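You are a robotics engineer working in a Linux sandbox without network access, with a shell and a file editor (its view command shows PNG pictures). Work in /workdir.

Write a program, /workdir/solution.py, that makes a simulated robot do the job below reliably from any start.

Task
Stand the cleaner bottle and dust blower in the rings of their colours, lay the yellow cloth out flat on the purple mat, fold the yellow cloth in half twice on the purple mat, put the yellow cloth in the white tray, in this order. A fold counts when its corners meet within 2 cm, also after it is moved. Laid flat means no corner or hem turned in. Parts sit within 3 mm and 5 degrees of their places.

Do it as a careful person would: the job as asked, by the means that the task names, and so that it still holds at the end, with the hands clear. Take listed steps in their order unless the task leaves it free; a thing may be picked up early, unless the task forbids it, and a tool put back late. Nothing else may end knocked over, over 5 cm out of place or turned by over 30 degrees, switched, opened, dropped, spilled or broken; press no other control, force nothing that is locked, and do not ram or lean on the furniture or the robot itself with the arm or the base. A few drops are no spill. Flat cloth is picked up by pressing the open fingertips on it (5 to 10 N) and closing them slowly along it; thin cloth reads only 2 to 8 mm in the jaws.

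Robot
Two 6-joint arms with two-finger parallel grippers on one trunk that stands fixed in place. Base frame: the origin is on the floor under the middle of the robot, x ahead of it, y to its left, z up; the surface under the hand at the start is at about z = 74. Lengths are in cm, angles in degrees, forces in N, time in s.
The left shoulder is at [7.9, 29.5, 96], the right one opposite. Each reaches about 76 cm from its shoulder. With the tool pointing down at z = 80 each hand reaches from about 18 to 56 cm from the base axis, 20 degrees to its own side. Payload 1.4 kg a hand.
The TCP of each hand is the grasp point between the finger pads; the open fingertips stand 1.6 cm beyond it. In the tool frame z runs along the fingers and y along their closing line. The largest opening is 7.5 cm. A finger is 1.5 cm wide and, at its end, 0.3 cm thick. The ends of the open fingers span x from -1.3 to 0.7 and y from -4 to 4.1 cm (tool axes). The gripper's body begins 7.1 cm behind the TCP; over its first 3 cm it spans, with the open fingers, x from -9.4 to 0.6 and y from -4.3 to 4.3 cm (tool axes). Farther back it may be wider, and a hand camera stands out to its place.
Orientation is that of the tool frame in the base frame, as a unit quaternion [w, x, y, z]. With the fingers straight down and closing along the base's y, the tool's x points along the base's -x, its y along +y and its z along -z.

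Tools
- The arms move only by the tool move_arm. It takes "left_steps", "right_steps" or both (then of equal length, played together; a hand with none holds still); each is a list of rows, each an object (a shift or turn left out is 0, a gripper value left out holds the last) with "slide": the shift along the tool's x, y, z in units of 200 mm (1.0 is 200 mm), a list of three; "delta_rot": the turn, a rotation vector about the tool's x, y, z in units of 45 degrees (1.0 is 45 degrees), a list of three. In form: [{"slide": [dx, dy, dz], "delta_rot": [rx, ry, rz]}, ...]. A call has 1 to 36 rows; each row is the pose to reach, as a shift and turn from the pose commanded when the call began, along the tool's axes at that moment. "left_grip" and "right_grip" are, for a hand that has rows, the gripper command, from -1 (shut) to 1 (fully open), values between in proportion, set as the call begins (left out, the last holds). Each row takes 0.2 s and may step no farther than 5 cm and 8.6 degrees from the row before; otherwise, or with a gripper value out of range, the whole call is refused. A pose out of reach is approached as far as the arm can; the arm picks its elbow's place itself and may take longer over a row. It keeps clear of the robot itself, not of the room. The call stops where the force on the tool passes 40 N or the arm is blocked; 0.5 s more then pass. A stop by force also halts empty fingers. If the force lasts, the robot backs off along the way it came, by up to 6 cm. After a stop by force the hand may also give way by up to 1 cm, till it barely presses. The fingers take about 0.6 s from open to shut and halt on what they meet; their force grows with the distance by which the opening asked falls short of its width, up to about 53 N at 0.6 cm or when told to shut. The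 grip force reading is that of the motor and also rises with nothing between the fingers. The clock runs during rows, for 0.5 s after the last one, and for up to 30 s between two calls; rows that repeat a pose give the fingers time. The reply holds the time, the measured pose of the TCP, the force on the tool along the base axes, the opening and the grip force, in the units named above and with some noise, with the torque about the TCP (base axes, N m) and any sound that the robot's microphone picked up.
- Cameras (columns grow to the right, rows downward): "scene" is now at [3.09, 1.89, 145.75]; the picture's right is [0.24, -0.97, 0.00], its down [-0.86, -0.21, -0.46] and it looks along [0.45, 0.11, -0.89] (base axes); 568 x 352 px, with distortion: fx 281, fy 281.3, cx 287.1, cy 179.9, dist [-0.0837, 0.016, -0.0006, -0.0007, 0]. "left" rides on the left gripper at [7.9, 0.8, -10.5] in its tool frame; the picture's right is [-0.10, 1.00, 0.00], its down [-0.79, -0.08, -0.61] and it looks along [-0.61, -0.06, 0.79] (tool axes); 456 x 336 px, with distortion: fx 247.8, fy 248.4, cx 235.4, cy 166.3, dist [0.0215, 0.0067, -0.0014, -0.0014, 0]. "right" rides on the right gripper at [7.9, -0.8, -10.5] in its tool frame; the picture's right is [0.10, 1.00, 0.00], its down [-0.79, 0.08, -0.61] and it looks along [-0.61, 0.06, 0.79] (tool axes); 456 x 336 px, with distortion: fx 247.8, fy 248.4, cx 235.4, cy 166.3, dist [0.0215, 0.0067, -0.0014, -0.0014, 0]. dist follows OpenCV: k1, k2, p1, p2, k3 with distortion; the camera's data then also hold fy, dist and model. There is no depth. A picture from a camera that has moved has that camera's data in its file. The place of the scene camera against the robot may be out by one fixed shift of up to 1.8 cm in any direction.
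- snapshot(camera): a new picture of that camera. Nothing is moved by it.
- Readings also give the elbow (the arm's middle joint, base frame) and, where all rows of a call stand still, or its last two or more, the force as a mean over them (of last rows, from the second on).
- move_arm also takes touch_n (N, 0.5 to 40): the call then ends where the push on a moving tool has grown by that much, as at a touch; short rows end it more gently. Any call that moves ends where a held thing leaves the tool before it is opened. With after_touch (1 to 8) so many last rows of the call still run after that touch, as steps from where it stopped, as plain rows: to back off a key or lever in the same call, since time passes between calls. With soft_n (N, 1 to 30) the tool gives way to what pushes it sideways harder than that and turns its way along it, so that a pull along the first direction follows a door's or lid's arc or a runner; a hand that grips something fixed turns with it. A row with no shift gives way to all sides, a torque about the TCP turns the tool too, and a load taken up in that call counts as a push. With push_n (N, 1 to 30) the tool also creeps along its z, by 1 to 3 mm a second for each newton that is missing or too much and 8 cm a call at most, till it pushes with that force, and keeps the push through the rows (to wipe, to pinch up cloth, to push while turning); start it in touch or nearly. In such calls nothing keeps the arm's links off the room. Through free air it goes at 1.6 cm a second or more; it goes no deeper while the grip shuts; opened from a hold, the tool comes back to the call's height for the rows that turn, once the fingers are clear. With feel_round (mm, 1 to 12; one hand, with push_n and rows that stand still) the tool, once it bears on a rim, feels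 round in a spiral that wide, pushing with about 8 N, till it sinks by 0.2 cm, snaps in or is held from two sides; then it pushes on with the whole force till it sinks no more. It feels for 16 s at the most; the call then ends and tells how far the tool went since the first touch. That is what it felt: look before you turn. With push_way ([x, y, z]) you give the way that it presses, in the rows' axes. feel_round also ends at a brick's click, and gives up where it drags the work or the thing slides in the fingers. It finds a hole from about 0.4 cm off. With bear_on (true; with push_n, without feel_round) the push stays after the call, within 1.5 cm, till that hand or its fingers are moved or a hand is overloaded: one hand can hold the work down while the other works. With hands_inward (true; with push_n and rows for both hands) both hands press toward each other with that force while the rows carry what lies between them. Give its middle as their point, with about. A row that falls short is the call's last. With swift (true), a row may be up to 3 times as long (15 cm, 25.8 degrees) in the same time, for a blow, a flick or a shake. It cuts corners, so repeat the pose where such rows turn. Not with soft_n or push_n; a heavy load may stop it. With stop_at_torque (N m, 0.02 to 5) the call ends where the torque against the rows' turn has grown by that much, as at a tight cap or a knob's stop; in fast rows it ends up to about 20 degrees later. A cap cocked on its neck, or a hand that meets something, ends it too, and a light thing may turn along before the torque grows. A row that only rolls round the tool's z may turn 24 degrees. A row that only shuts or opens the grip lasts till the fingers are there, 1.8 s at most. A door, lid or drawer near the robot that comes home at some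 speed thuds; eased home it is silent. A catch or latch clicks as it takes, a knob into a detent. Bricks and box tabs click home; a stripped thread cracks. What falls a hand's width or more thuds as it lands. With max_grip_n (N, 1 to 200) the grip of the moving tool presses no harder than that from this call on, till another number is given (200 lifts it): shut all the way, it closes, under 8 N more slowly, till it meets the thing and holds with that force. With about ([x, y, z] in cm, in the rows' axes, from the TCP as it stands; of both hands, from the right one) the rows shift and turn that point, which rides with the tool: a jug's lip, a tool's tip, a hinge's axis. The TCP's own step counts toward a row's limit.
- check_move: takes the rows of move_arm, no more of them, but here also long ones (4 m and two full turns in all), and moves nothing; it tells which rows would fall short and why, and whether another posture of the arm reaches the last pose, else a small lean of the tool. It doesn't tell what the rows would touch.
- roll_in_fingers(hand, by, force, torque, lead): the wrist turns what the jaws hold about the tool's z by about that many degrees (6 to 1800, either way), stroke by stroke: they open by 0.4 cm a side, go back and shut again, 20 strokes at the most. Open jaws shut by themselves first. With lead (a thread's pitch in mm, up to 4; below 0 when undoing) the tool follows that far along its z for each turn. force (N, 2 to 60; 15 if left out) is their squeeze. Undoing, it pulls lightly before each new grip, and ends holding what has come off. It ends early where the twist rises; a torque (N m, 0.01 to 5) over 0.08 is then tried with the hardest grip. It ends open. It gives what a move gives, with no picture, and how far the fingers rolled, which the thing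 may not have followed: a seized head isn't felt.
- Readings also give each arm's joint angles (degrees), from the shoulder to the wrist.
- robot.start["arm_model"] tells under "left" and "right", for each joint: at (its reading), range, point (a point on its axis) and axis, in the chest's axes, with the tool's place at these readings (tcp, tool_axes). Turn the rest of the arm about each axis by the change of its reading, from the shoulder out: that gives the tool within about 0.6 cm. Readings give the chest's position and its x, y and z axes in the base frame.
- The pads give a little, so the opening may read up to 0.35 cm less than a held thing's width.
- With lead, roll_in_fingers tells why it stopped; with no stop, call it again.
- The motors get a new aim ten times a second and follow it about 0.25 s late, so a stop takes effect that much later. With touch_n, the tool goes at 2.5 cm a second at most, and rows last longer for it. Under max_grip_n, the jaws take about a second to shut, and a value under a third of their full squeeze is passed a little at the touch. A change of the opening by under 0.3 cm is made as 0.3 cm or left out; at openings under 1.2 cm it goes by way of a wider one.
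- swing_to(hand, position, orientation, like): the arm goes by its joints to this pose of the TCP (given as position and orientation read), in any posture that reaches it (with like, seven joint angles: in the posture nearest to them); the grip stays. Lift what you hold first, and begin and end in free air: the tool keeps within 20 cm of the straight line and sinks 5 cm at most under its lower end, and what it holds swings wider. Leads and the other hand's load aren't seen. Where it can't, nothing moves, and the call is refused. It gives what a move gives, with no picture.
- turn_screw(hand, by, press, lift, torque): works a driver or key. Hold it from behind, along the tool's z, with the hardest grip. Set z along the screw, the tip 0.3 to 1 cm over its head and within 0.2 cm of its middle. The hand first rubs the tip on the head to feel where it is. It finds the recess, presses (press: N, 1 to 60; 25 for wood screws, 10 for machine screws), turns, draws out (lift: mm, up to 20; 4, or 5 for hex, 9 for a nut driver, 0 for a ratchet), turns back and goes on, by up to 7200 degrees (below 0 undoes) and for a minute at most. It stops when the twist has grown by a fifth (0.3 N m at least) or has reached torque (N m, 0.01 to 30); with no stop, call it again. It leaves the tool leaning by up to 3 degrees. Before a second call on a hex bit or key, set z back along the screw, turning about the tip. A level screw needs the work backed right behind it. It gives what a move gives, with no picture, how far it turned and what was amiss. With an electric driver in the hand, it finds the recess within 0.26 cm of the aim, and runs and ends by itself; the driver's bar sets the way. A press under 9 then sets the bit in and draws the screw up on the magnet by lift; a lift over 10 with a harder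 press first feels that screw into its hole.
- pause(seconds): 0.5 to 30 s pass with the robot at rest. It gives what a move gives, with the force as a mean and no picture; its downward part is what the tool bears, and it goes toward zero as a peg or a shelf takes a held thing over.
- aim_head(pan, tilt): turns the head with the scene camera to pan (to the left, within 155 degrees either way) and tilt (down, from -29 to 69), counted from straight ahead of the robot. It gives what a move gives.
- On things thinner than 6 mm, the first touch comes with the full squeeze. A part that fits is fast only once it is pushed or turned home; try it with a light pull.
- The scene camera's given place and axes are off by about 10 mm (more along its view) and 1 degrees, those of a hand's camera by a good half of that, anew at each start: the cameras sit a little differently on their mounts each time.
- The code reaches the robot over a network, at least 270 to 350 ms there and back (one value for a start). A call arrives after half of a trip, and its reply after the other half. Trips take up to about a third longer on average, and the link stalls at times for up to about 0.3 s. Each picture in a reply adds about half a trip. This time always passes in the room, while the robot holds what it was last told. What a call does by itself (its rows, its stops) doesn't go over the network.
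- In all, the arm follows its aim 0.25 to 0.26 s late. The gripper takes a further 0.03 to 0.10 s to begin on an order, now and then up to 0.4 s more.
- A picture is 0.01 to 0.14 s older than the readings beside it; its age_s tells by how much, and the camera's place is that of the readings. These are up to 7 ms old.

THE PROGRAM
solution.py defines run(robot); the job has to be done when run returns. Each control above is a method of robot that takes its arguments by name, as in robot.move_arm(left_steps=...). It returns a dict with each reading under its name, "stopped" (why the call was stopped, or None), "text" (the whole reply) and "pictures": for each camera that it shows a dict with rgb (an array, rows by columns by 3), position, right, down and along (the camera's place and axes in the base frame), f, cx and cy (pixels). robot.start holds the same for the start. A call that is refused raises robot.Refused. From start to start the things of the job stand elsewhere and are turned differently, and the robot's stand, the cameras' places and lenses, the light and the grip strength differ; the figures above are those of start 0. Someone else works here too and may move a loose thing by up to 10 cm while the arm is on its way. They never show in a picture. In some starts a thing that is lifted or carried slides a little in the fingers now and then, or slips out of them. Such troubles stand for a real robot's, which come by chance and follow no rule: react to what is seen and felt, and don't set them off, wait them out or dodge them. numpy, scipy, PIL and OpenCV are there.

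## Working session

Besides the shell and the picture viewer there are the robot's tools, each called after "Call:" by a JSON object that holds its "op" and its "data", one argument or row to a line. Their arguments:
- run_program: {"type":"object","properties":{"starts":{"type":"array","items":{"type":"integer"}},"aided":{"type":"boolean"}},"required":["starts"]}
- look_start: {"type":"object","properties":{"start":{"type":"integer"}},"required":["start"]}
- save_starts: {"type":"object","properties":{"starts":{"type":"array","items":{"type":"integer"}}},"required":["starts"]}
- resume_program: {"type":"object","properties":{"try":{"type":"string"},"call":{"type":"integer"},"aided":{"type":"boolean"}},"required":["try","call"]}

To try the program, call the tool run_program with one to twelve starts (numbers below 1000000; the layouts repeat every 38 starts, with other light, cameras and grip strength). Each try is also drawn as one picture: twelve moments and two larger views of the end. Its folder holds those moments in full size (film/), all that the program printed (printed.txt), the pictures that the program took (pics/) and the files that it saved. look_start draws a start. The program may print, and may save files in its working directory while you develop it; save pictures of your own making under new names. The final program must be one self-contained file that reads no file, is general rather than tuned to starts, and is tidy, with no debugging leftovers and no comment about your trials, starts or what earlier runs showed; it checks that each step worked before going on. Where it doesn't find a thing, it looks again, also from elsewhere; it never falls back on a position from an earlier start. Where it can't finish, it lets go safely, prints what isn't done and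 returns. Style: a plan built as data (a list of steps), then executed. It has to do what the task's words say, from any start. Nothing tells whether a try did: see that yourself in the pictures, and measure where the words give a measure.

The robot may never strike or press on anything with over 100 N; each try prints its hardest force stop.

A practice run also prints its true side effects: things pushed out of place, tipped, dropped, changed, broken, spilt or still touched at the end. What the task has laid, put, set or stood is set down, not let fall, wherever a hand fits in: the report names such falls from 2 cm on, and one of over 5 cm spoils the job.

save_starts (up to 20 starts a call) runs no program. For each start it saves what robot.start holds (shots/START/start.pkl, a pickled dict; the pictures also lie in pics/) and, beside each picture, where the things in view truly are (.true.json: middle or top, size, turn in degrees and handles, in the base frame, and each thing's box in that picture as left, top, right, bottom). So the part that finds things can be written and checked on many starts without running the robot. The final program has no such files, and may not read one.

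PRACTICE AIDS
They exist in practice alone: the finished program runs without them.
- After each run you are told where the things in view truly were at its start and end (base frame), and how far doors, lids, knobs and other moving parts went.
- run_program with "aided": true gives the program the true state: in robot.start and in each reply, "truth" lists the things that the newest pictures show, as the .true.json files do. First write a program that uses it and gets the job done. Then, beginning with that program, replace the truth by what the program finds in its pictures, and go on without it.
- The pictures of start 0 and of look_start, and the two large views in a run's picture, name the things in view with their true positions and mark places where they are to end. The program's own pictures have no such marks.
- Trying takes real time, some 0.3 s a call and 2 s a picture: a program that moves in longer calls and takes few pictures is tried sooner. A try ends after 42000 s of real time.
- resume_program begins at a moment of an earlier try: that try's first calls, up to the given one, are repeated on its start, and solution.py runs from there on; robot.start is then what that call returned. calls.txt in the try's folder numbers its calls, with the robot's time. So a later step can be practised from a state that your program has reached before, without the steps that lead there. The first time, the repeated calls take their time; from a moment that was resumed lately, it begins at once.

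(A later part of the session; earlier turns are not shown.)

```bash
cd /workdir && cat src/80_cloth.py
```

```text
# ---------------------------------------------------------------- handling the cloth

PINCH = 4.0             # the opening from which the cloth is pinched up
TIP_DEPTH = 3.5         # from a corner to the middle of a pinch that has both fingers on the cloth
GATHER = 4.7            # the opening from which a line across the cloth is pinched up
CLOSING = (3.8, 2.9, 2.0, 1.2, 0.6, 0)      # the openings by which the fingers close on that line
FIRM = 9                # the push that keeps both fingertips from slipping on the cloth
ROUNDS = 14             # how often the cloth is laid down anew at most, till it lies flat
SQUARE = SIDE / 2 * np.array([(-1, -1), (1, -1), (1, 1), (-1, 1)])
NEAR, FAR, LEFT, RIGHT = [3, 0], [2, 1], [2, 3], [0, 1]     # the corners that the left and the right hand take for a hem
BLUNT = 1.3             # how far the outline may stay from a corner of a flat cloth
FLAP = 2.7              # a corner that is turned in by less than this does not fall out by its weight
MARGIN = 8.0            # from a hem to the line by which the cloth is laid down
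EMPTY = 0.08            # the opening under which the jaws hold nothing


class Draper:
    """Pinches up the cloth, carries it over the mat and lets go of it."""

    def __init__(self, worker):
        self.worker = worker
        self.rig, self.survey, self.arms = worker.rig, worker.survey, worker.arms
        self.held = set()

    def survey_bench(self):
        """Looks at the cloth and chooses the line along which it is laid: before the robot, on the mat, clear of the tray."""
        view = self.worker.overview()
        self.worker.locate_tray(view)
        x, y = self.survey.to_mat(np.mean([arm.linkage.base for arm in self.arms.values()], 0))
        tray = self.survey.to_mat(self.worker.tray[0])[1] - TRAY[1] / 2
        middle = min(np.clip(y, -4.5, 2), tray - SIDE / 2 - 2)
        self.origin = np.array([x - 6, middle])
        self.near = -MAT[0] / 2 - self.origin[0]
        self.wall, self.mat_side, self.robot_line, self.tray_side = np.array([-52, -MAT[1] / 2, y, tray]) - middle
        return Sheet(view, self.survey)

    def spot(self, ahead, aside):
        return self.survey.from_mat(self.origin + [ahead, aside])

    def on_bench(self, point):
        return self.survey.to_mat(point) - self.origin

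    def on_mat(self, points):
        """Whether points lie on the mat or, where the tray leaves too little of it free, just beside it."""
        ahead, aside = self.on_bench(points).T
        return ahead.min() > self.near and aside.min() > min(self.mat_side, -SIDE / 2 - 2.4) and aside.max() < self.tray_side - 0.5

    def above(self, point, height, axes):
        """Fingertips at a height over a point."""
        return at(point, self.worker.table + height), axes

    def tips(self, hand, ahead, aside, height, yaw, lean=8, tilt=0):
        """Fingertips over a spot of the bench, tilted its forward way; the yaw counts from there, as far as the wrist turns."""
        spot = self.spot(ahead, aside)
        way = self.arms[hand].bearing_to(spot)
        axes = facing(way + np.clip(wrap(self.survey.mat_yaw + yaw - way), -105, 105), lean)
        return self.above(spot, height, turn(at(heading(self.survey.mat_yaw - 90), 0) * tilt) @ axes)

    def touching(self, point, axes, height):
        """The tool's pose that has the fingertips at a height over a point."""
        return at(point, self.worker.table + height) - TIP * axes[:, 2], axes

    def place_of(self, hand):
        return self.worker.tips(hand)[0][:2]

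    def fingertips(self, hand):
        position, axes = self.arms[hand].pose
        return position + TIP * axes[:, 2]

    def height(self, hand):
        return self.fingertips(hand)[2] - self.worker.table

    def sheet(self, camera="scene", height=0.2):
        return Sheet(self.survey.look(camera), self.survey, height)

    def postures(self, hand, point, ridge, twists=(0, 12, -12, 25, -25)):
        """Ways to pinch at a point, facing along the ridge that is to rise, the best first: merit and the tool's axes."""
        options = []
        for twist in twists:
            for lean in (-20, -8, 0, 8, 16, 24, 31, 38, 44):
                axes = facing(bearing(ridge) + twist, lean)
                margin = self.worker.margin(hand, [self.touching(point, axes, height) for height in (0, 7)])
                options.append((min(margin, 1.5) - 0.03 * abs(wrap(twist, 180)) - 0.01 * abs(lean - 8), axes))
        return sorted(options, key=lambda option: -option[0])

    def pair_postures(self, points, ridges, **wishes):
        """Merit and axes of the best way for both hands to pinch at once."""
        options = [[(merit, axes, self.arms[hand].balls(self.touching(points[hand], axes, 0)))
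                    for merit, axes in self.postures(hand, points[hand], ridges[hand], **wishes)[:14]] for hand in HANDS]
        pairs = [((a[0], b[0], min(room_between(a[2], b[2]) - ARMS_APART - 2, 1.5)), a[1], b[1]) for a in options[0] for b in options[1]]
        merits, *axes = max(pairs, key=lambda pair: 2 * min(pair[0]) + sum(pair[0]))
        return min(merits), dict(zip(HANDS, axes))

    def hover(self, points, axes, height=6.0, opening=PINCH):
        """Brings the fingers over their points, the nearer one first unless the other hand is in its way."""
        goals = {hand: self.touching(point, axes[hand], height) for hand, point in points.items()}
        for hand in sorted(goals, key=lambda hand: (self.worker.margin(hand, [goals[hand]]) < 0, goals[hand][0][0])):
            if not self.worker.travel(hand, goals[hand], opening=opening, hold=1, max_grip_n=200):
                raise Setback("the hands do not get at the yellow cloth")

    def bear_down(self, hands, force, shifts=None, step=0.8, **options):
        """Keeps the fingertips pressed on the table, at rest or while they slide."""
        down = unit(np.mean([self.arms[hand].told[1].T @ -UP for hand in hands], 0))
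        self.rig.move({hand: shifted(self.arms[hand].goal, at(shifts[hand], 0) if shifts else 0) for hand in hands},
                      step=step, push_n=force, push_way=down.tolist(), **options)

    def settle(self, hands, force):
        """Lowers the fingertips till they bear on what is under them."""
        for _ in range(4):
            before = {hand: self.height(hand) for hand in hands}
            self.bear_down(hands, force, hold=3)
            if all(before[hand] - self.height(hand) < 0.3 for hand in hands):
                return

    def press(self, points, axes, force, stack=0.0):
        """Sets the fingertips down on the cloth."""
        for height, step in ((2.4, 2), (0.7, 0.8)):
            self.rig.move({hand: self.touching(points[hand], axes[hand], stack + height) for hand in points}, step=step, exact=True)
        self.settle(points, force)

    def slide(self, shifts, force=4, step=0.8):
        """Slides the pressed fingertips, and the top layer of the cloth with them; friction makes the arms trail their command."""
        goals = {hand: self.fingertips(hand)[:2] + shift for hand, shift in shifts.items()}
        ways, ahead = {hand: unit(shift) for hand, shift in shifts.items()}, {hand: -length(shift) for hand, shift in shifts.items()}
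        for share in (1, 0.6, 0.6, 0.6, 0.6, 0.6, 0.6, 0.6):
            rests = {hand: (goal - self.fingertips(hand)[:2]) @ ways[hand] for hand, goal in goals.items()}
            rests = {hand: max(share * rest, 0.3) for hand, rest in rests.items() if rest > 0.15 and ahead[hand] < 2.5}
            if not rests:
                break
            self.bear_down(rests, force, {hand: rest * ways[hand] for hand, rest in rests.items()}, step, hold=1)
            ahead.update({hand: ahead[hand] + rest for hand, rest in rests.items()})
        self.bear_down(ways, force, {hand: -0.6 * max(ahead[hand], 0) * way for hand, way in ways.items()})

    def gather(self, hands, openings, force=FIRM):
        """Closes the pressed fingertips along the cloth, from one opening to the next."""
        for opening in openings:
            self.bear_down(hands, force, hold=1 if opening else 5, opening=opening)

    def pinch(self, points, axes, openings=(0,), force=7):
        """Presses the open fingertips on the cloth and closes them along it; where that leaves them empty, once more."""
        for push in (force, FIRM):
            self.press(points, axes, push)
            self.gather(points, openings, push)
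            self.held.update(points)
            if not self.worker.sweep({hand: [self.above(self.place_of(hand), 1.8, axes[hand])] for hand in points}, step=1):
                self.rig.grip(points, 0)
            points = {hand: points[hand] for hand in points if self.arms[hand].gap < EMPTY}
            if not points:
                return
            self.held.difference_update(points)
            self.rig.grip(points, PINCH + 1)
        raise Setback("the fingers came up empty")

    def pinch_line(self, points, axes):
        """Pinches up a line across the flat cloth with both hands, slowly, so that one even ridge rises."""
        self.hover(points, axes, 4, GATHER)
        self.pinch(points, axes, CLOSING, FIRM)

    def carry(self, ways, **options):
        if not self.worker.sweep(ways, **options) or any(self.arms[hand].gap < EMPTY for hand in self.held):
            raise Setback("the yellow cloth did not come along")

    def rise(self, hands, height=8.0):
        self.held.difference_update(hands)
        self.worker.sweep({hand: [shifted(self.worker.tips(hand), up * UP) for up in (1.5, height)] for hand in hands})

    def lower(self, hands, height):
        self.worker.sweep({hand: [self.above(self.place_of(hand), height, self.worker.tips(hand)[1])] for hand in hands},
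                          step=0.6, exact=True)

    def release(self, *hands):
        """Lets go just over the table, so that no fold is pressed into the cloth."""
        self.lower(hands, 1.2)
        self.rig.grip(hands, PINCH)
        self.rise(hands)

    def put_down(self):
        """Lays down whatever the hands still hold, and gets them clear of it."""
        holding = [hand for hand in HANDS if hand in self.held and self.arms[hand].gap >= EMPTY]
        for hand in HANDS:
            if hand not in holding and not self.worker.is_parked(hand):
                self.rig.grip([hand], PINCH)
                self.rise([hand], max(2, 10 - self.height(hand)))
                self.worker.park(hand)
        if holding:
            middle = self.on_bench(np.mean([self.place_of(hand) for hand in holding], 0))
            shift = self.spot(*np.clip(middle, (32, self.wall + 28), (52, self.tray_side - 18))) - self.spot(*middle)
            self.worker.sweep({hand: [self.above(self.place_of(hand) + shift, height, self.worker.tips(hand)[1])
                                      for height in (max(self.height(hand), 7), 2)] for hand in holding})
            self.release(*holding)
        self.held.clear()


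class Spreader(Draper):
    """Lays the cloth out flat. A fold that is pressed stays in it, so corners are left to hang and to trail."""

    def middle(self):
        return self.on_bench((self.place_of("left") + self.place_of("right")) / 2)

    def apart(self):
        return length(self.place_of("left") - self.place_of("right"))

    def carry_pair(self, stations, yaws, **options):
        """Carries the cloth between both hands; a station gives ahead, aside, height, their distance and their tilt."""
        self.carry({hand: [self.tips(hand, ahead, aside + SIGN[hand] * span / 2, height, yaw, tilt=tilt)
                           for ahead, aside, height, span, tilt in stations] for hand, yaw in zip(HANDS, yaws)}, **options)

    def take(self, hand, point, axes):
        self.hover({hand: point}, {hand: axes})
        self.pinch({hand: point}, {hand: axes})

    def take_heap(self, hand, sheet, attempt):
        """Pinches the heap well inside its outline, if the hand gets there."""
        for point in sheet.inner_points()[attempt % 3::3]:
            merit, axes = self.postures(hand, point, heading(self.arms[hand].bearing_to(point) - 20))[0]
            if merit > 0.5:
                self.take(hand, point, axes)
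                return True
        return False

    def take_tip(self, tip, inward):
        """Pinches a tip of the outline with the right hand, facing out of the cloth, after a look from close by."""
        merit, axes = self.postures("right", tip + TIP_DEPTH * inward, -inward, (0, 12, -12, 25, -25, 40, -40))[0]
        if merit < -0.5:
            raise Setback("no hand gets at the yellow cloth")
        self.hover({"right": tip + TIP_DEPTH * inward}, {"right": axes}, 5)
        self.pinch({"right": self.sheet("right").tip_near(tip, -inward) + TIP_DEPTH * inward}, {"right": axes})

    def fetch(self):
        """Lifts the cloth with the left hand and lays it where the right one gets at it."""
        here = self.on_bench(self.place_of("left"))
        self.carry({"left": [self.tips("left", *here, 20, -20), self.tips("left", 34, min(here[1], 12), 46, -30),
                             self.tips("left", 34, 6, 30, -30), self.tips("left", 36, -10, 3, -40)]})
        self.release("left")

    def trail(self):
        """Lets the cloth hang from the right hand and trails it over the bench; a corner ends farthest from the hand."""
        start = np.array([38.0, min(self.tray_side - 11, 17)])
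        yaw = -math.degrees(math.asin(min((start[1] - self.wall - 14) / 52, 1)))
        start[0] -= 14 * heading(yaw)[0]
        here = self.on_bench(self.place_of("right"))
        self.carry({"right": [shifted(self.worker.tips("right"), 9 * UP), self.tips("right", *(here + start) / 2, 36, 0, 25),
                              self.tips("right", *start, 51, yaw, 35)]}, step=2.8, hold=4)
        self.carry({"right": [self.tips("right", *(start + far * heading(yaw)), height, yaw, lean)
                              for far, height, lean in ((7, 45, 35), (41, 8, 15), (52, 2.5, 8))]})

    def change_ends(self, sheet):
        """Lets go of the trailed cloth and pinches its farthest tip instead."""
        tip, inward, _ = sheet.corner(length(sheet.points - self.place_of("right")).argmax())
        self.release("right")
        self.take_tip(tip, inward)

    def take_shoulder(self, failed):
        """Trails the cloth till it is as long as its diagonal, so that a corner is held, and pinches it with the left hand too."""
        for _ in range(5):
            self.trail()
            sheet = self.sheet()
            if length(sheet.points - self.place_of("right")).max() > DIAGONAL - 9:
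                taken = self.take_second(self.shoulders(sheet), failed)
                if taken:
                    return failed + taken
            self.change_ends(sheet)
            failed = []
        raise Setback("no corner of the yellow cloth is to be found")

    def shoulders(self, sheet):
        """Places for the left hand where the trailed cloth is widest, about a hem's length from the right one, with their merit."""
        held, found = self.place_of("right"), []
        distances = length(sheet.points - held)
        for side in (1, -1):
            way = side * left_of(unit(sheet.points[distances.argmax()] - held))
            shoulder = sheet.points[np.where((distances > 25) & (distances < SIDE), sheet.points @ way, -np.inf).argmax()]
            found.append((min((shoulder - held) @ way, 10), shoulder - 2.4 * way + 1.5 * unit(held - shoulder)))
        return found

    def next_corners(self, sheet):
        """Places for the left hand at a corner that lies at the near end of a hem from the right one, with their merit."""
        held, found = self.place_of("right"), []
        for index in sheet.tips():
            tip, _, angle = sheet.corner(index)
            if 27 < length(tip - held) < SIDE + 1 and angle < 120 and self.on_bench(tip)[0] < self.on_bench(held)[0] - 18:
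                found.append((-self.on_bench(tip)[1] / 5, sheet.side_grip(index, held, -1, 5.5)[0]))
        return found

    def take_second(self, places, failed=()):
        """Pinches the best of some places with the left hand, facing the right one, but none where that has failed; gives the place."""
        options = [(worth, point, *self.postures("left", point, self.place_of("right") - point)[0]) for worth, point in places
                   if all(length(point - known) > 5 for known in failed)]
        options = [(worth + 3 * merit, point, axes) for worth, point, merit, axes in options if merit > -0.5]
        if options:
            _, point, axes = max(options, key=lambda option: option[0])
            self.take("left", point, axes)
            return [point]
        return []

    def lay_roughly(self):
        """Hangs the cloth up between both hands and lays it down away from the robot; the left hand lets go."""
        span, yaws = self.apart() + 0.5, (-80, -60)
        near, aside = max(self.near + 2, 25), min(self.tray_side - 12 - span / 2, 0)
        pivot, shares = self.place_of("right"), np.array([0.33, 0.67, 1])
        ways = self.survey.mat_yaw + 110 + (1 - shares) * wrap(bearing(self.place_of("left") - pivot) - self.survey.mat_yaw - 110)
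        self.carry({hand: [self.above(pivot + reach * heading(way), 12 * share, self.worker.tips(hand)[1]) for way, share in zip(ways, shares)]
                    for hand, reach in zip(HANDS, (span - 1, 0))})
        self.carry_pair([(near + 3, aside, 39, span - 0.5, 0), (near, aside, 37, span, 0)], yaws, hold=4)
        self.carry_pair([(near + 1, aside, 33, span, 0), (near + 27, aside, 7, span, 15), (61, aside, 2, span - 0.3, 20)], yaws)
        self.release("left")
        self.worker.park("left")

    def open_out(self, sheet, attempt):
        """Gets a corner of the heap into the right hand and lays the cloth down by that and a second place, till a hem lies clean."""
        if not self.take_heap("right", sheet, attempt):
            if not self.take_heap("left", sheet, attempt):
                raise Setback("no hand gets at the yellow cloth")
            return self.fetch()
        places, failed = [], []
        for _ in range(5):
            if not self.take_second(places):
                failed = self.take_shoulder(failed)
            self.lay_roughly()
            sheet = self.sheet()
            if any(flaw < 1.5 and way < 0 for flaw, way, _ in self.hems_of(sheet)):
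                break
            places = self.next_corners(sheet)
        self.release("right")

    def hems_of(self, sheet):
        """Stretches of the outline that may be the near or the far hem, the cleanest first: flaw, the way out across it, its ends."""
        tips, found = sheet.tips(), []
        for ends in itertools.permutations(tips, 2):
            chord = np.diff(self.on_bench(sheet.points[list(ends)]), axis=0)[0]
            if 26 < length(chord) < SIDE + 2 and abs(unit(chord)[1]) > 0.7 and sheet.bulge(*ends) < 6:
                angles = sum(max(abs(sheet.corner(index)[2] - 95) - 15, 0) for index in ends)
                found.append((max(SIDE - 2 - length(chord), 0) + max(sheet.bulge(*ends) - 1.6, 0) + angles / 10, np.sign(chord[1]), ends))
        return sorted(found)

    def lay(self, way, margin, flip):
        """Hangs the cloth up by a line near a hem and lays it down that way, away from the robot or toward it.

        The hands go back as the margin lands, so that its hem trails too; this leaves a pleat behind it."""
        span, leaf, drag, yaws = min(self.apart() + 2, SIDE - 2.5), SIDE - margin, margin + 3, (-90, 90)
        free = max(self.near + 19.5, 44.8) - way * SIDE / 2
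        end, tilt = free + way * (leaf - 0.55 * drag), 33 * way
        back = end - 0.58 * margin * way
        lifted = [(*(self.middle() - [6 * way * (-1) ** flip, 0]), 12, self.apart(), 0)]
        self.carry_pair(lifted + [(free + 4.5 * way, 0, leaf + 3, span, 0), (free - 4.5 * way, 0, leaf + 2, span, 0)], yaws, hold=3)
        self.carry_pair([(free - 3.5 * way, 0, leaf - 1.5, span, 0), (free + way * (leaf - drag - 2.5), 0, drag + 1, span, tilt),
                         (end, 0, drag, span, tilt)], yaws, step=1.8)
        self.carry_pair([(end, 0, margin - 0.5, span, tilt), (back, 0, margin - 4.5, span, tilt), (back, 0, 2.2, span, tilt)], yaws, step=1.2)
        self.rig.grip(HANDS, 3)
        self.worker.sweep({hand: [shifted(self.worker.tips(hand), at(-2 * way * heading(self.survey.mat_yaw), 2.5))] for hand in HANDS})
        self.rise(HANDS)

    def lay_by_hem(self, sheet, lays):
        """Lays the cloth down anew by the cleanest hem that the hands get at, and draws that hem to its place.

        A small flap that could not be stroked out lies underneath, so then the cloth is turned over."""
        options = []
        for flaw, way, ends in self.hems_of(sheet)[:4]:
            grips = [sheet.side_grip(index, sheet.points[far], side, MARGIN) for index, far, side in zip(ends, ends[::-1], (-1, 1))]
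            points = {hand: point for hand, (point, _) in zip(HANDS, grips[::-int(way)])}
            merit, axes = self.pair_postures(points, {hand: points[other(hand)] - points[hand] for hand in HANDS}, twists=(0, 12, -12))
            if merit > 0 and flaw < 6:
                options.append((flaw + 0.2 * way + 0.5 * lays.count(way), way, np.mean([margin for _, margin in grips]), points, axes))
        if not options:
            return False
        _, way, margin, points, axes = min(options, key=lambda option: option[0])
        flip = bool(lays) and sheet.share > 0.9 and BLUNT < Quad(sheet, self.survey.mat_yaw).blunt.max() < FLAP
        way *= (-1) ** flip
        lays.append(way)
        self.pinch_line(points, axes)
        self.lay(way, margin, flip)
        self.stretch(Quad(self.survey_bench(), self.survey.mat_yaw), FAR if way > 0 else NEAR)
        return True

    def square_for(self, tips, pair):
        """The corners of the flat cloth in a good place, as near as can be to most of these tips; a near or far pair hardly counts."""
        model, trust = SQUARE @ [1, 1j], np.array([0.01 if k in pair and pair in (NEAR, FAR) else 1 for k in range(4)])
        tips, weights = self.on_bench(tips) @ [1, 1j], trust
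        for _ in range(12):
            middle, centre = np.average([tips, model], 1, weights)
            spin = np.exp(1j * np.clip(np.angle(weights @ ((tips - middle) * np.conj(model - centre))), -0.13, 0.13))
            square = middle + (model - centre) * spin
            weights = trust / np.maximum(np.abs(square - tips), 0.4)
        square = np.c_[square.real, square.imag]
        square += np.minimum([66, min(self.tray_side - 1.5, SIDE / 2 + 4)] - square.max(0), 0)
        square += np.maximum([max(self.near + 1.2, 24), max(self.mat_side + 1, -SIDE / 2 - 4)] - square.min(0), 0)
        return np.array([self.spot(*corner) for corner in square])

    def stretch(self, quad, pair):
        """Presses on two corners and draws them taut and then to where they belong, which pulls the pleats out."""
        square = self.square_for(quad.tips, pair)
        outward = unit(square - square.mean(0))[pair]
        beyond = np.maximum(((quad.tips - quad.corners)[pair] * outward).sum(1, keepdims=True), 0)
        points, shifts = quad.tips[pair] - (1.85 + np.minimum(beyond, 0.8)) * outward, (square - quad.tips)[pair] + 0.5 * outward
        ends = dict(zip(HANDS, points + shifts))
        merit, axes = self.pair_postures(ends, {hand: end - self.arms[hand].linkage.base for hand, end in ends.items()},
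                                         twists=(0, 25, -25, 50, -50))
        if merit < 0:
            return False
        self.hover(dict(zip(HANDS, points)), axes, 5, 0)
        self.press(dict(zip(HANDS, points)), axes, 4, 0.3)
        along = unit(points[0] - points[1])
        taut = np.outer(shifts @ along, along)
        for part in (taut, shifts - taut):
            self.slide(dict(zip(HANDS, part)))
        self.rise(HANDS, 6)
        return True

    def smooth(self, quad, k):
        """Pins the cloth with one fingertip and strokes a corner out with the other by opening the hand."""
        hand, corner, out = HANDS[k < 2], quad.corners[k], -unit(quad.hems(k).sum(0))
        merit, axes = self.postures(hand, corner - 3 * out, left_of(out), (0, 15, -15, 30, -30, 180, 165, -165, 150, -150))[0]
        if merit < 0:
            return False
        way = unit(axes[:2, 1]) * np.sign(axes[:2, 1] @ out)
        axes = turn(at(left_of(way), 0) * -2) @ axes
        start = corner - 6.8 * way - 0.7 * np.clip(-8 * axes[2, 0], -1, 1) * axes[:2, 0]
        self.hover({hand: start}, {hand: axes}, 4, 0)
        self.press({hand: start}, {hand: axes}, 5)
        for opening in (2.5, 5, JAWS):
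            self.bear_down([hand], 5, {hand: start + opening / 2 * way - self.fingertips(hand)[:2]}, 0.7, hold=1, opening=opening)
        self.rise([hand], 5)
        return True

    def remedies(self, quad, lays):
        """What may be done about the flaws of a cloth that lies open, each with how much it promises."""
        short = SIDE - length(np.roll(quad.tips, -1, 0) - quad.tips)
        if short.max() > 15 or quad.blunt.max() > 4:
            return []
        found = [(2 * blunt, self.smooth, k) for k, blunt in enumerate(quad.blunt) if BLUNT < blunt and (blunt < FLAP or lays > 2)]
        for pair in (NEAR, FAR, LEFT, RIGHT):
            square = self.square_for(quad.tips, pair)
            needs = (square - quad.tips)[pair]
            gain = (needs * unit(square - square.mean(0))[pair]).sum() + 0.5 * length(needs).sum()
            gain += SIDE - length(np.subtract(*quad.tips[pair]))
            if gain > 2 and quad.blunt[pair].max() < FLAP and (pair in (NEAR, FAR) or min(short[0], short[2]) < 5):
                found.append((gain - 2, self.stretch, pair))
        return found

    def mend(self, sheet, lays, tried):
        """Tries the best remedy; one that has been tried is tried again only if the cloth has since come to lie more open."""
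        quad = Quad(sheet, self.survey.mat_yaw)
        for _, act, place in sorted(self.remedies(quad, lays), key=lambda remedy: -remedy[0]):
            if sheet.share > tried.get((act, str(place)), 0) + 0.04:
                tried[act, str(place)] = sheet.share
                if act(quad, place):
                    return True
        return False

    def is_flat(self, sheet):
        """Whether the cloth lies flat on the mat, where it can be folded."""
        quad = Quad(sheet, self.survey.mat_yaw)
        ahead, aside = self.on_bench(quad.middle)
        return (quad.measures(SIDE, SIDE, 1.1) and quad.ragged < 1.0 and quad.blunt.max() < BLUNT and self.on_mat(quad.corners) and
                40 < ahead < 51 and abs(aside) < 4.5 and abs(wrap(bearing(quad.ahead) - self.survey.mat_yaw)) < 12)

    def within_reach(self):
        """Whether each hand gets at its side of the place where the cloth is to lie."""
        return all(length(self.spot(45, sign * SIDE / 2) - self.arms[hand].linkage.base) < 55 for hand, sign in SIGN.items())

    def spread(self):
        """Opens the heap, lays it down by a hem and mends what is left, till the cloth lies flat."""
        heaps, lays, tried = 0, [], {}
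        for _ in range(ROUNDS):
            try:
                sheet = self.survey_bench()
                if not self.within_reach():
                    raise Trouble("the mat is out of one hand's reach")
                if self.is_flat(sheet):
                    return
                if lays and sheet.share > 0.6 and self.mend(sheet, len(lays), tried):
                    continue
                tried = {}
                if not (sheet.share > 0.6 and self.lay_by_hem(sheet, lays)):
                    heaps, lays = heaps + 1, []
                    self.open_out(sheet, heaps - 1)
            except Setback:
                self.put_down()
        if not self.is_flat(self.survey_bench()):
            raise Trouble("the yellow cloth does not lie flat")
```

```bash
cd /workdir && cat src/50_sheet.py src/60_job.py src/90_plan.py
```

```text
# ---------------------------------------------------------------- the cloth in a picture

SIDE = 35.4
DIAGONAL = SIDE * math.sqrt(2)
INSET = 2.1             # from a hem to the middle of a pinch whose ridge crosses it


def own_fingers(view):
    """Mask of what a hand's own fingers and body hide from its camera."""
    mask = np.zeros(view.hue.shape, np.uint8)
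    if view.name in HANDS:
        finger = np.array([(x, view.gap / 2 + y, z) for z, xs, ys in ((TIP, (-0.8, 0.7), (0, 0.4)), (-7, (-9.4, 0.7), (0, 2.4)))
                           for x in xs for y in ys])
        body = np.array([(x, y, z) for x in (-9.4, 0.7) for y in (-6.2, 6.2) for z in (-6.8, -9)])
        for part in (finger, finger * [1, -1, 1], body):
            pixels = view.project(view.hand_pose[0] + part @ view.hand_pose[1].T)
            cv2.fillConvexPoly(mask, cv2.convexHull(np.clip(pixels, -2000, 2000).astype(np.int32)), 1)
    return cv2.dilate(mask, np.ones((13, 13)))


class Sheet:
    """The outline of the cloth on the table, anticlockwise, as one picture shows it."""

    SPACING = 0.25

    def __init__(self, view, survey, height=0.2):
        pixels = np.argwhere(view.colour("yellow"))[:, ::-1]
        x, y = survey.to_mat(view.on_plane(pixels, survey.table)).T
        mask = np.zeros(view.hue.shape, np.uint8)
        mask[pixels[:, 1], pixels[:, 0]] = (np.abs(x) < MAT[0] / 2 + 0.5) & (np.abs(y) < 53)
        patches = outlines(cv2.morphologyEx(mask, cv2.MORPH_OPEN, np.ones((3, 3))), 150)
        if not patches:
            raise Setback("the yellow cloth is not in sight")
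        patches.sort(key=lambda outline: -cv2.contourArea(outline.astype(np.float32)))
        patches = [self.traced(view, pixels, survey.table + height) for pixels in patches]
        self.points, self.sure = patches[0][:, :2], patches[0][:, 2] > 0.99
        self.share = cv2.contourArea(self.points.astype(np.float32)) / SIDE ** 2
        self.borders = np.vstack([np.c_[rows[:, :2], -outward(rows[:, :2])][rows[:, 2] > 0.99] for rows in patches])

    def traced(self, view, pixels, z):
        """Evenly spaced points of an outline, with whether each is a true edge."""
        normals = outward(pixels, 2)
        pixels = steepest(view.smooth @ np.float32([0.5, 0.5, -1]), pixels, -normals, 2)[0]
        sure = view.shows(pixels, 4) & (sample(own_fingers(view), pixels) == 0)
        rows = np.c_[view.on_plane(pixels, z)[:, :2].clip(-150, 150), sure]
        if cv2.contourArea(rows[:, :2].astype(np.float32), True) < 0:
            rows = rows[::-1]
        along = np.cumsum(length(rows[:, :2] - np.roll(rows[:, :2], 1, 0)))
        return np.array([np.interp(np.arange(0, along[-1], self.SPACING), along, column, period=along[-1]) for column in rows.T]).T

    def extreme(self, way):
        """Index of the point that lies farthest along a way."""
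        return (self.points @ way).argmax()

    def tip_near(self, place, way):
        """The point that stands out farthest along a way near a place, or that place if none is to be seen."""
        close = (length(self.points - place) < 5) & self.sure
        index = np.where(close, self.points @ way, -np.inf).argmax()
        return self.points[index] if close[np.arange(index - 2, index + 3) % len(close)].all() else place

    def inner_points(self):
        """Points inside of the outline, the farthest from it first."""
        points, contour = self.points.mean(0) + grid(18, 2), self.points.astype(np.float32)
        depths = np.array([cv2.pointPolygonTest(contour, point.tolist(), True) for point in points])
        return points[np.argsort(-depths)[:(depths > 2).sum()]]

    def side_grip(self, index, other_end, side, least):
        """Where to pinch the side that leaves a hem's end, beyond what is turned in there, and how far that is from the hem."""
        tip, out = self.points[index], unit(self.points[index] - other_end)
        depths, widths = ((self.points[(index + side * np.arange(90)) % len(self.points)] - tip) @ np.c_[side * left_of(out), out]).T
        margins = least + np.array([0, 1.6, 3.2])
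        before, width, beyond = (np.interp(margins + step, np.maximum.accumulate(depths), widths) for step in (-2, 0, 2))
        best = np.maximum(beyond - before, 1.2).argmin()
        return tip + margins[best] * side * left_of(out) + (width[best] - INSET) * out, margins[best]

    def hems(self, index, span=4.0):
        """The directions in which the outline leaves one of its points."""
        steps = round(span / self.SPACING)
        return [unit(self.points[(index + way * steps) % len(self.points)] - self.points[index]) for way in (1, -1)]

    def corner(self, index, span=4.0):
        """A point of the outline, the way into the cloth from it and its inner angle."""
        ahead, back = self.hems(index, span)
        angle = (bearing(back) - bearing(ahead)) % 360
        return self.points[index], heading(bearing(ahead) + angle / 2), angle

    def tips(self):
        """Indices of the points that stand out, the sharpest first."""
        found = []
        for index in sorted({self.extreme(heading(way)) for way in range(0, 360, 15)}, key=lambda k: max(self.corner(k)[2], 60)):
            if self.sure[index] and all(length(self.points[index] - self.points[known]) > 3 for known in found):
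                found.append(index)
        return found

    def bulge(self, first, last):
        """How far the outline from one point on to another strays from their chord."""
        points = self.points[np.arange(first, first + (last - first) % len(self.points) + 1) % len(self.points)]
        return np.abs((points - points[0]) @ left_of(unit(points[-1] - points[0]))).max()

    def edge_offset(self, place, inward, reach, span=1.6, straight=0.8):
        """How far inward of a place the edge runs that has the cloth on that side."""
        across, along = ((self.borders[:, :2] - place) @ np.c_[inward, left_of(inward)]).T
        near = (np.abs(across) < reach) & (np.abs(along) < span) & (self.borders[:, 2:4] @ inward > straight)
        if near.sum() < 4:
            raise Setback("the yellow cloth is not where it was seen")
        return np.median(across[near])


class Quad:
    """The four straight edges that fit an outline best."""

    def __init__(self, sheet, yaw):
        box = cv2.boxPoints(cv2.minAreaRect(sheet.points.astype(np.float32)))
        yaw += wrap(bearing(box[1] - box[0]) - yaw, 90)
        indices = [sheet.extreme(heading(yaw + way)) for way in (-135, -45, 45, 135)]
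        self.tips = tips = sheet.points[indices]
        self.angles = np.array([sheet.corner(index, 3)[2] for index in indices])
        normals, offsets = [], []
        for a, b in zip(tips, np.roll(tips, -1, 0)):
            along, across = ((sheet.points - a) @ np.c_[unit(b - a), left_of(unit(b - a))]).T
            points = np.vstack([a, b, sheet.points[(np.abs(across) < 2.5) & (along > 1) & (along < length(b - a) - 1)]])
            line = cv2.fitLine(points.astype(np.float32), cv2.DIST_L1, 0, 0.01, 0.01).ravel().astype(float)
            normals.append(left_of(line[:2]) * np.sign(line[:2] @ (b - a)))
            offsets.append(normals[-1] @ line[2:])
        normals, offsets = np.array(normals), np.array(offsets)
        # Anticlockwise from the near right corner; the sides are the right, far, left and near one.
        self.corners = np.array([np.linalg.lstsq(normals[[k - 1, k]], offsets[[k - 1, k]], rcond=None)[0] for k in range(4)])
        self.sides = length(np.roll(self.corners, -1, 0) - self.corners)
        self.middle = self.corners.mean(0)
        self.left = unit(self.corners[2:].sum(0) - self.corners[:2].sum(0))
        self.ahead = -left_of(self.left)
        self.ragged = np.abs((sheet.points @ normals.T - offsets).min(1)).max()
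        self.blunt = length(sheet.points - self.corners[:, None]).min(1)

    def hems(self, k):
        return unit(self.corners[[(k + 1) % 4, k - 1]] - self.corners[k])

    def measures(self, depth, width, leeway):
        """Whether its sides are as long as given."""
        return np.abs(self.sides - [depth, width, depth, width]).max() < leeway


def bare_hem(view, z, middle, way, ends):
    """How far the lower hem of a fold stands out at two places along it, or None; the upper hem shows as a dark line."""
    along, across = np.arange(-14, 14.1, 0.5), np.arange(-3, 8, 0.05)
    pixels = view.project(at(middle + along[:, None, None] * left_of(way) + across[:, None] * way, z))
    light = sample(view.rgb @ np.float32([0.5, 0.5, 0]), pixels) + 1
    yellow = sample(view.colour("yellow"), pixels) > 0.5
    seen = (yellow[:, :120].sum(1) > 10) & ~yellow[:, 0] & view.shows(pixels[:, 40]) & (sample(own_fingers(view), pixels[:, 70]) == 0)
    if seen.sum() < 20:
        raise Setback("the yellow cloth is not where it was seen")
    dips = 1 - light / cv2.morphologyEx(light, cv2.MORPH_CLOSE, np.ones((1, 15)))
    dips = np.array([np.roll(row, -first)[:100] for row, first in zip(dips[seen], yellow[seen].argmax(1))])
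    dips[:, :4] = 0
    dips = cv2.GaussianBlur(np.minimum(dips, 0.3), (9, 1), 2)
    lines = grid(3.5, 0.05) + 1
    at_along = lines.mean(1)[:, None] + np.diff(lines) * along[seen] / np.diff(ends)
    scores = dips[np.arange(len(dips)), np.clip(np.round(at_along / 0.05).astype(int), 0, 99)].mean(1)
    return lines[scores.argmax()] - 0.2 if scores.max() > 0.06 else None


# ---------------------------------------------------------------- the job

# Poses for the survey: distance from the arm's base, bearing from the mat's middle, height, turn, lean.
LOOKS = [(30, 0, 27, 0, 15), (33, -16, 22, 60, 10), (40, 0, 29, 35, 35), (41, 8, 21, 75, 5), (50, 0, 22, 0, 30),
         (41, -8, 21, -75, 5), (40, 0, 29, -35, 35), (33, 16, 22, -60, 10), (26, 0, 21, 0, -8)]

PLATE = np.array([17.5, 42.0, 88.0])            # how far the robot's own plate reaches ahead, aside and up
# How far a way rises over its higher end and swerves to its left; None leaves that to the joints.
DETOURS = [(None, 0), (0, 0), (4, 0), (None, 5), (None, -5), (0, 7), (0, -7), (0, None), (8, 0), (0, 13), (0, -13), (12, 0), (6, 10), (6, -10)]
ARMS_APART = 3.5                                # the robot keeps its arms this far from each other


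def box_distance(beyond):
    """Distance from a box, given how far points lie beyond its faces."""
    return length(np.maximum(beyond, 0)) + np.minimum(beyond.max(-1), 0)


class Worker:
    """Moves and looks that every step of the job needs."""

    def __init__(self, robot):
        self.rig = Rig(robot)
        self.arms = self.rig.arms
        self.survey = Survey(self.rig)
        self.poses = {}         # where the bottle and the blower were last seen
        self.tray = None        # its middle and turn

    @property
    def table(self):
        return self.survey.table

    def parked(self, hand):
        way = self.survey.mat_yaw + (42 if hand == "left" else -12)
        return at(self.arms[hand].linkage.base + 19 * heading(way), self.table + 26), facing(way, 7)

    def is_parked(self, hand):
        return length(self.arms[hand].pose[0] - self.parked(hand)[0]) < 3.5

    def park(self, *hands):
        """Gets hands out of the way; where one has crossed to the other's side, the farther one goes first."""
        hands = sorted(hands or HANDS, key=lambda hand: -self.arms[hand].pose[0][0])
        crossed = any(SIGN[hand] * self.arms[hand].pose[0][1] < -5 for hand in hands)
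        for group in [hands] * (not crossed) + [[hand] for hand in hands] * 2:
            ways = {hand: self.route(hand, self.parked(hand)) for hand in group if not self.is_parked(hand)}
            if ways:
                self.rig.move(ways, opening=JAWS)

    def in_tray(self, spot, height=TRAY_FLOOR):
        return at(self.tray[0] + turn([0, 0, self.tray[1]])[:2, :2] @ spot, self.table + height)

    def free_space(self, points, ignore):
        """Distance of each point from all on and round the table that a hand must not hit."""
        height = points[:, 2] - self.table
        x, y = self.survey.to_mat(points).T
        gaps = [MAT[0] / 2 - x, y + 52,
                box_distance(np.c_[points[:, 0], np.abs(points[:, 1]), points[:, 2]] - PLATE)]
        gaps += [box_distance(np.c_[length(points[:, :2] - arm.linkage.base) - 7, points[:, 2] - 104]) for arm in self.arms.values()]
        if self.tray:
            x, y = ((points[:, :2] - self.tray[0]) @ turn([0, 0, self.tray[1]])[:2, :2]).T
            rim = box_distance(np.abs(np.c_[x, y]) - TRAY / 2)
            walls = np.minimum(np.abs(rim), np.maximum(np.abs(x - 8.6), rim))
            gaps.append(box_distance(np.c_[walls - 0.3, height - TRAY_RIM - 0.8]))
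        for thing, (base, frame) in self.poses.items():
            if thing is not ignore:
                local = (points - base) @ frame
                gaps.append(box_distance(np.c_[length(local[:, :2]) - thing.radius, local[:, 2] - thing.height, -local[:, 2]]))
        return np.min(gaps, 0)

    def margin(self, hand, poses, ignore=None, load=None):
        """The least room, in cm, that the hand and the joints have at these poses; a load is a thing and its hold."""
        balls = [hand_balls()]
        if load:
            ignore, (base, frame) = load
            balls.append([(*(base + frame[:, 2] * level), ignore.radius) for level in np.arange(1.5, ignore.height - 1, 2.5)])
        balls = np.vstack(balls)
        points = np.vstack([position + balls[:, :3] @ axes.T for position, axes in poses])
        may_touch = np.tile(balls[:, 2] > -3, len(poses))
        gaps = np.minimum(self.free_space(points, ignore), points[:, 2] - self.table + 2.5 * may_touch)
        arm, neighbour = self.arms[hand], self.arms[other(hand)]
        beside = neighbour.balls(neighbour.goal)
        return min((gaps - np.tile(balls[:, 3], len(poses))).min(),
                   *(min(arm.slack(pose) / 4, room_between(arm.balls(pose), beside) - ARMS_APART) for pose in poses))

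    def route(self, hand, goal, load=None):
        """Way points to a pose: straight if that is clear, else over or round what stands in the way."""
        arm = self.arms[hand]
        start = arm.goal
        joints = [arm.linkage.inverse(*pose) for pose in (start, goal)]
        side = at(unit(left_of(goal[0][:2] - start[0][:2])), 0)
        enough = min(2.5, self.margin(hand, [start, goal], load=load) - 0.1)
        tried = []
        for rise, aside in DETOURS:
            way = []
            for share in (0.12, 0.3, 0.5, 0.7, 0.88):
                position, axes = arm.linkage.forward(joints[0] + (joints[1] - joints[0]) * share)
                if aside is not None:
                    position = between(start, goal, share)[0] + side * aside * math.sin(math.pi * share) ** 0.5
                if rise is not None:
                    position[2] = max(start[0][2], goal[0][2]) + rise
                way.append((position, axes))
            way.append(goal)
            tried.append((self.margin(hand, [row[0] for row in in_steps([start], zip(way), 3, 20)], load=load), way))
            if tried[-1][0] >= enough:
                return way
        return max(tried, key=lambda entry: entry[0])[1]

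    def travel(self, hand, goal, load=None, **options):
        return self.rig.move({hand: self.route(hand, goal, load)}, **options)

    def tips(self, hand):
        """Where the fingertips of a hand were last sent, with the tool's axes."""
        position, axes = self.arms[hand].goal
        return position + TIP * axes[:, 2], axes

    def reaching(self, hand, tips):
        """The tool's pose for given fingertips, pitched outward and turned back as far as the arm's reach and wrist demand."""
        arm = self.arms[hand]
        hinge = at(heading(arm.bearing_to(tips[0]) - 90), 0)
        tried = []
        for pitch in range(95):
            axes = turn(hinge * pitch) @ tips[1]
            roll = arm.linkage.inverse(tips[0] - TIP * axes[:, 2], axes)[5] - arm.offsets[5]
            axes = axes @ turn(UP * arm.linkage.sign * (np.clip(roll, *(arm.linkage.limits[5] + [7.5, -7.5])) - roll))
            pose = tips[0] - TIP * axes[:, 2], axes
            tried.append((arm.slack(pose), pose))
            if tried[-1][0] > 7:
                break
        return max(tried, key=lambda entry: entry[0])[1]

    def sweep(self, ways, step=2.2, **options):
        """Moves the fingertips of the hands through their way points at an even pace."""
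        rows = in_steps([self.tips(hand) for hand in ways], zip(*ways.values()), step, 6)
        ways = {hand: [self.reaching(hand, tips) for tips in way] for hand, way in zip(ways, zip(*rows))}
        return self.rig.move(ways, step=4.5, **options)

    def find_mat(self):
        view = self.survey.view("scene", self.rig.robot.start["pictures"]["scene"])
        for pan in (None, 0, -40, 40):
            if pan is not None:
                self.rig.call("aim_head", pan=pan, tilt=58)
                view = self.survey.look("scene")
            if self.survey.find_mat(view):
                return
        raise Trouble("the purple mat is not in sight")

    def calibrate(self):
        survey = self.survey
        self.find_mat()
        self.park()
        self.rig.call("aim_head", pan=bearing(survey.from_mat([0, 3])), tilt=60)
        view = survey.look("scene")
        survey.find_mat(view)
        survey.add(view)
        for hand, arm in self.arms.items():
            views = []
            for reach, swing, height, twist, lean in LOOKS:
                way = arm.bearing_to(survey.mat_middle) + swing
                pose = at(arm.linkage.base + reach * heading(way), self.table + height), facing(way + twist, lean)
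                if arm.slack(pose) > 2:
                    self.rig.move({hand: pose}, hold=1)
                    views.append(survey.look(hand))
                    survey.add(views[-1])
            survey.add_fingers(views)
            self.park(hand)
        if survey.solve() > 1.5:
            raise Trouble("the cameras do not agree on the mat's place")

    def overview(self):
        """A picture of the bench with both arms out of the way."""
        self.park()
        return self.survey.look("scene")

    def locate_tray(self, view):
        near = self.tray or (self.survey.from_mat([-14, 36]), self.survey.mat_yaw)
        score, middle, yaw = find_tray(view, self.table, *near)
        if score > 0.09:
            self.tray = middle, yaw
        return score > 0.09


# ---------------------------------------------------------------- the plan

# What is to be done, by whom and how, and how many steps to go back after a setback.
Step = collections.namedtuple("Step", "words hand act arguments back")
PLAN = [Step("stand the cleaner bottle in the blue ring", Stander, Stander.stand, (BOTTLE,), 0),
        Step("stand the dust blower in the red ring", Stander, Stander.stand, (BLOWER,), 0),
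        Step("lay the yellow cloth flat on the mat", Spreader, Spreader.spread, (), 0),
        Step("fold the yellow cloth in half", Folder, Folder.fold_once, (), 1),
        Step("fold the yellow cloth in half again", Folder, Folder.fold_twice, (), 2),
        Step("put the yellow cloth in the tray", Folder, Folder.draw_into_tray, (), 3)]
SETBACKS = 4


def run(robot):
    worker = Worker(robot)
    crafts = {kind: kind(worker) for kind in (Stander, Spreader, Folder)}
    done, setbacks = 0, 0
    try:
        worker.calibrate()
        while done < len(PLAN):
            step = PLAN[done]
            try:
                getattr(crafts[step.hand], step.act.__name__)(*step.arguments)
                done += 1
            except Setback as setback:
                crafts[step.hand].put_down()
                setbacks += 1
                if setbacks > SETBACKS:
                    raise Trouble(setback)
                done -= step.back
    except (Trouble, robot.Refused) as trouble:
        print(f"Stopped: {trouble}. Not done: {'; '.join(step.words for step in PLAN[done:])}.")
    worker.park()
```

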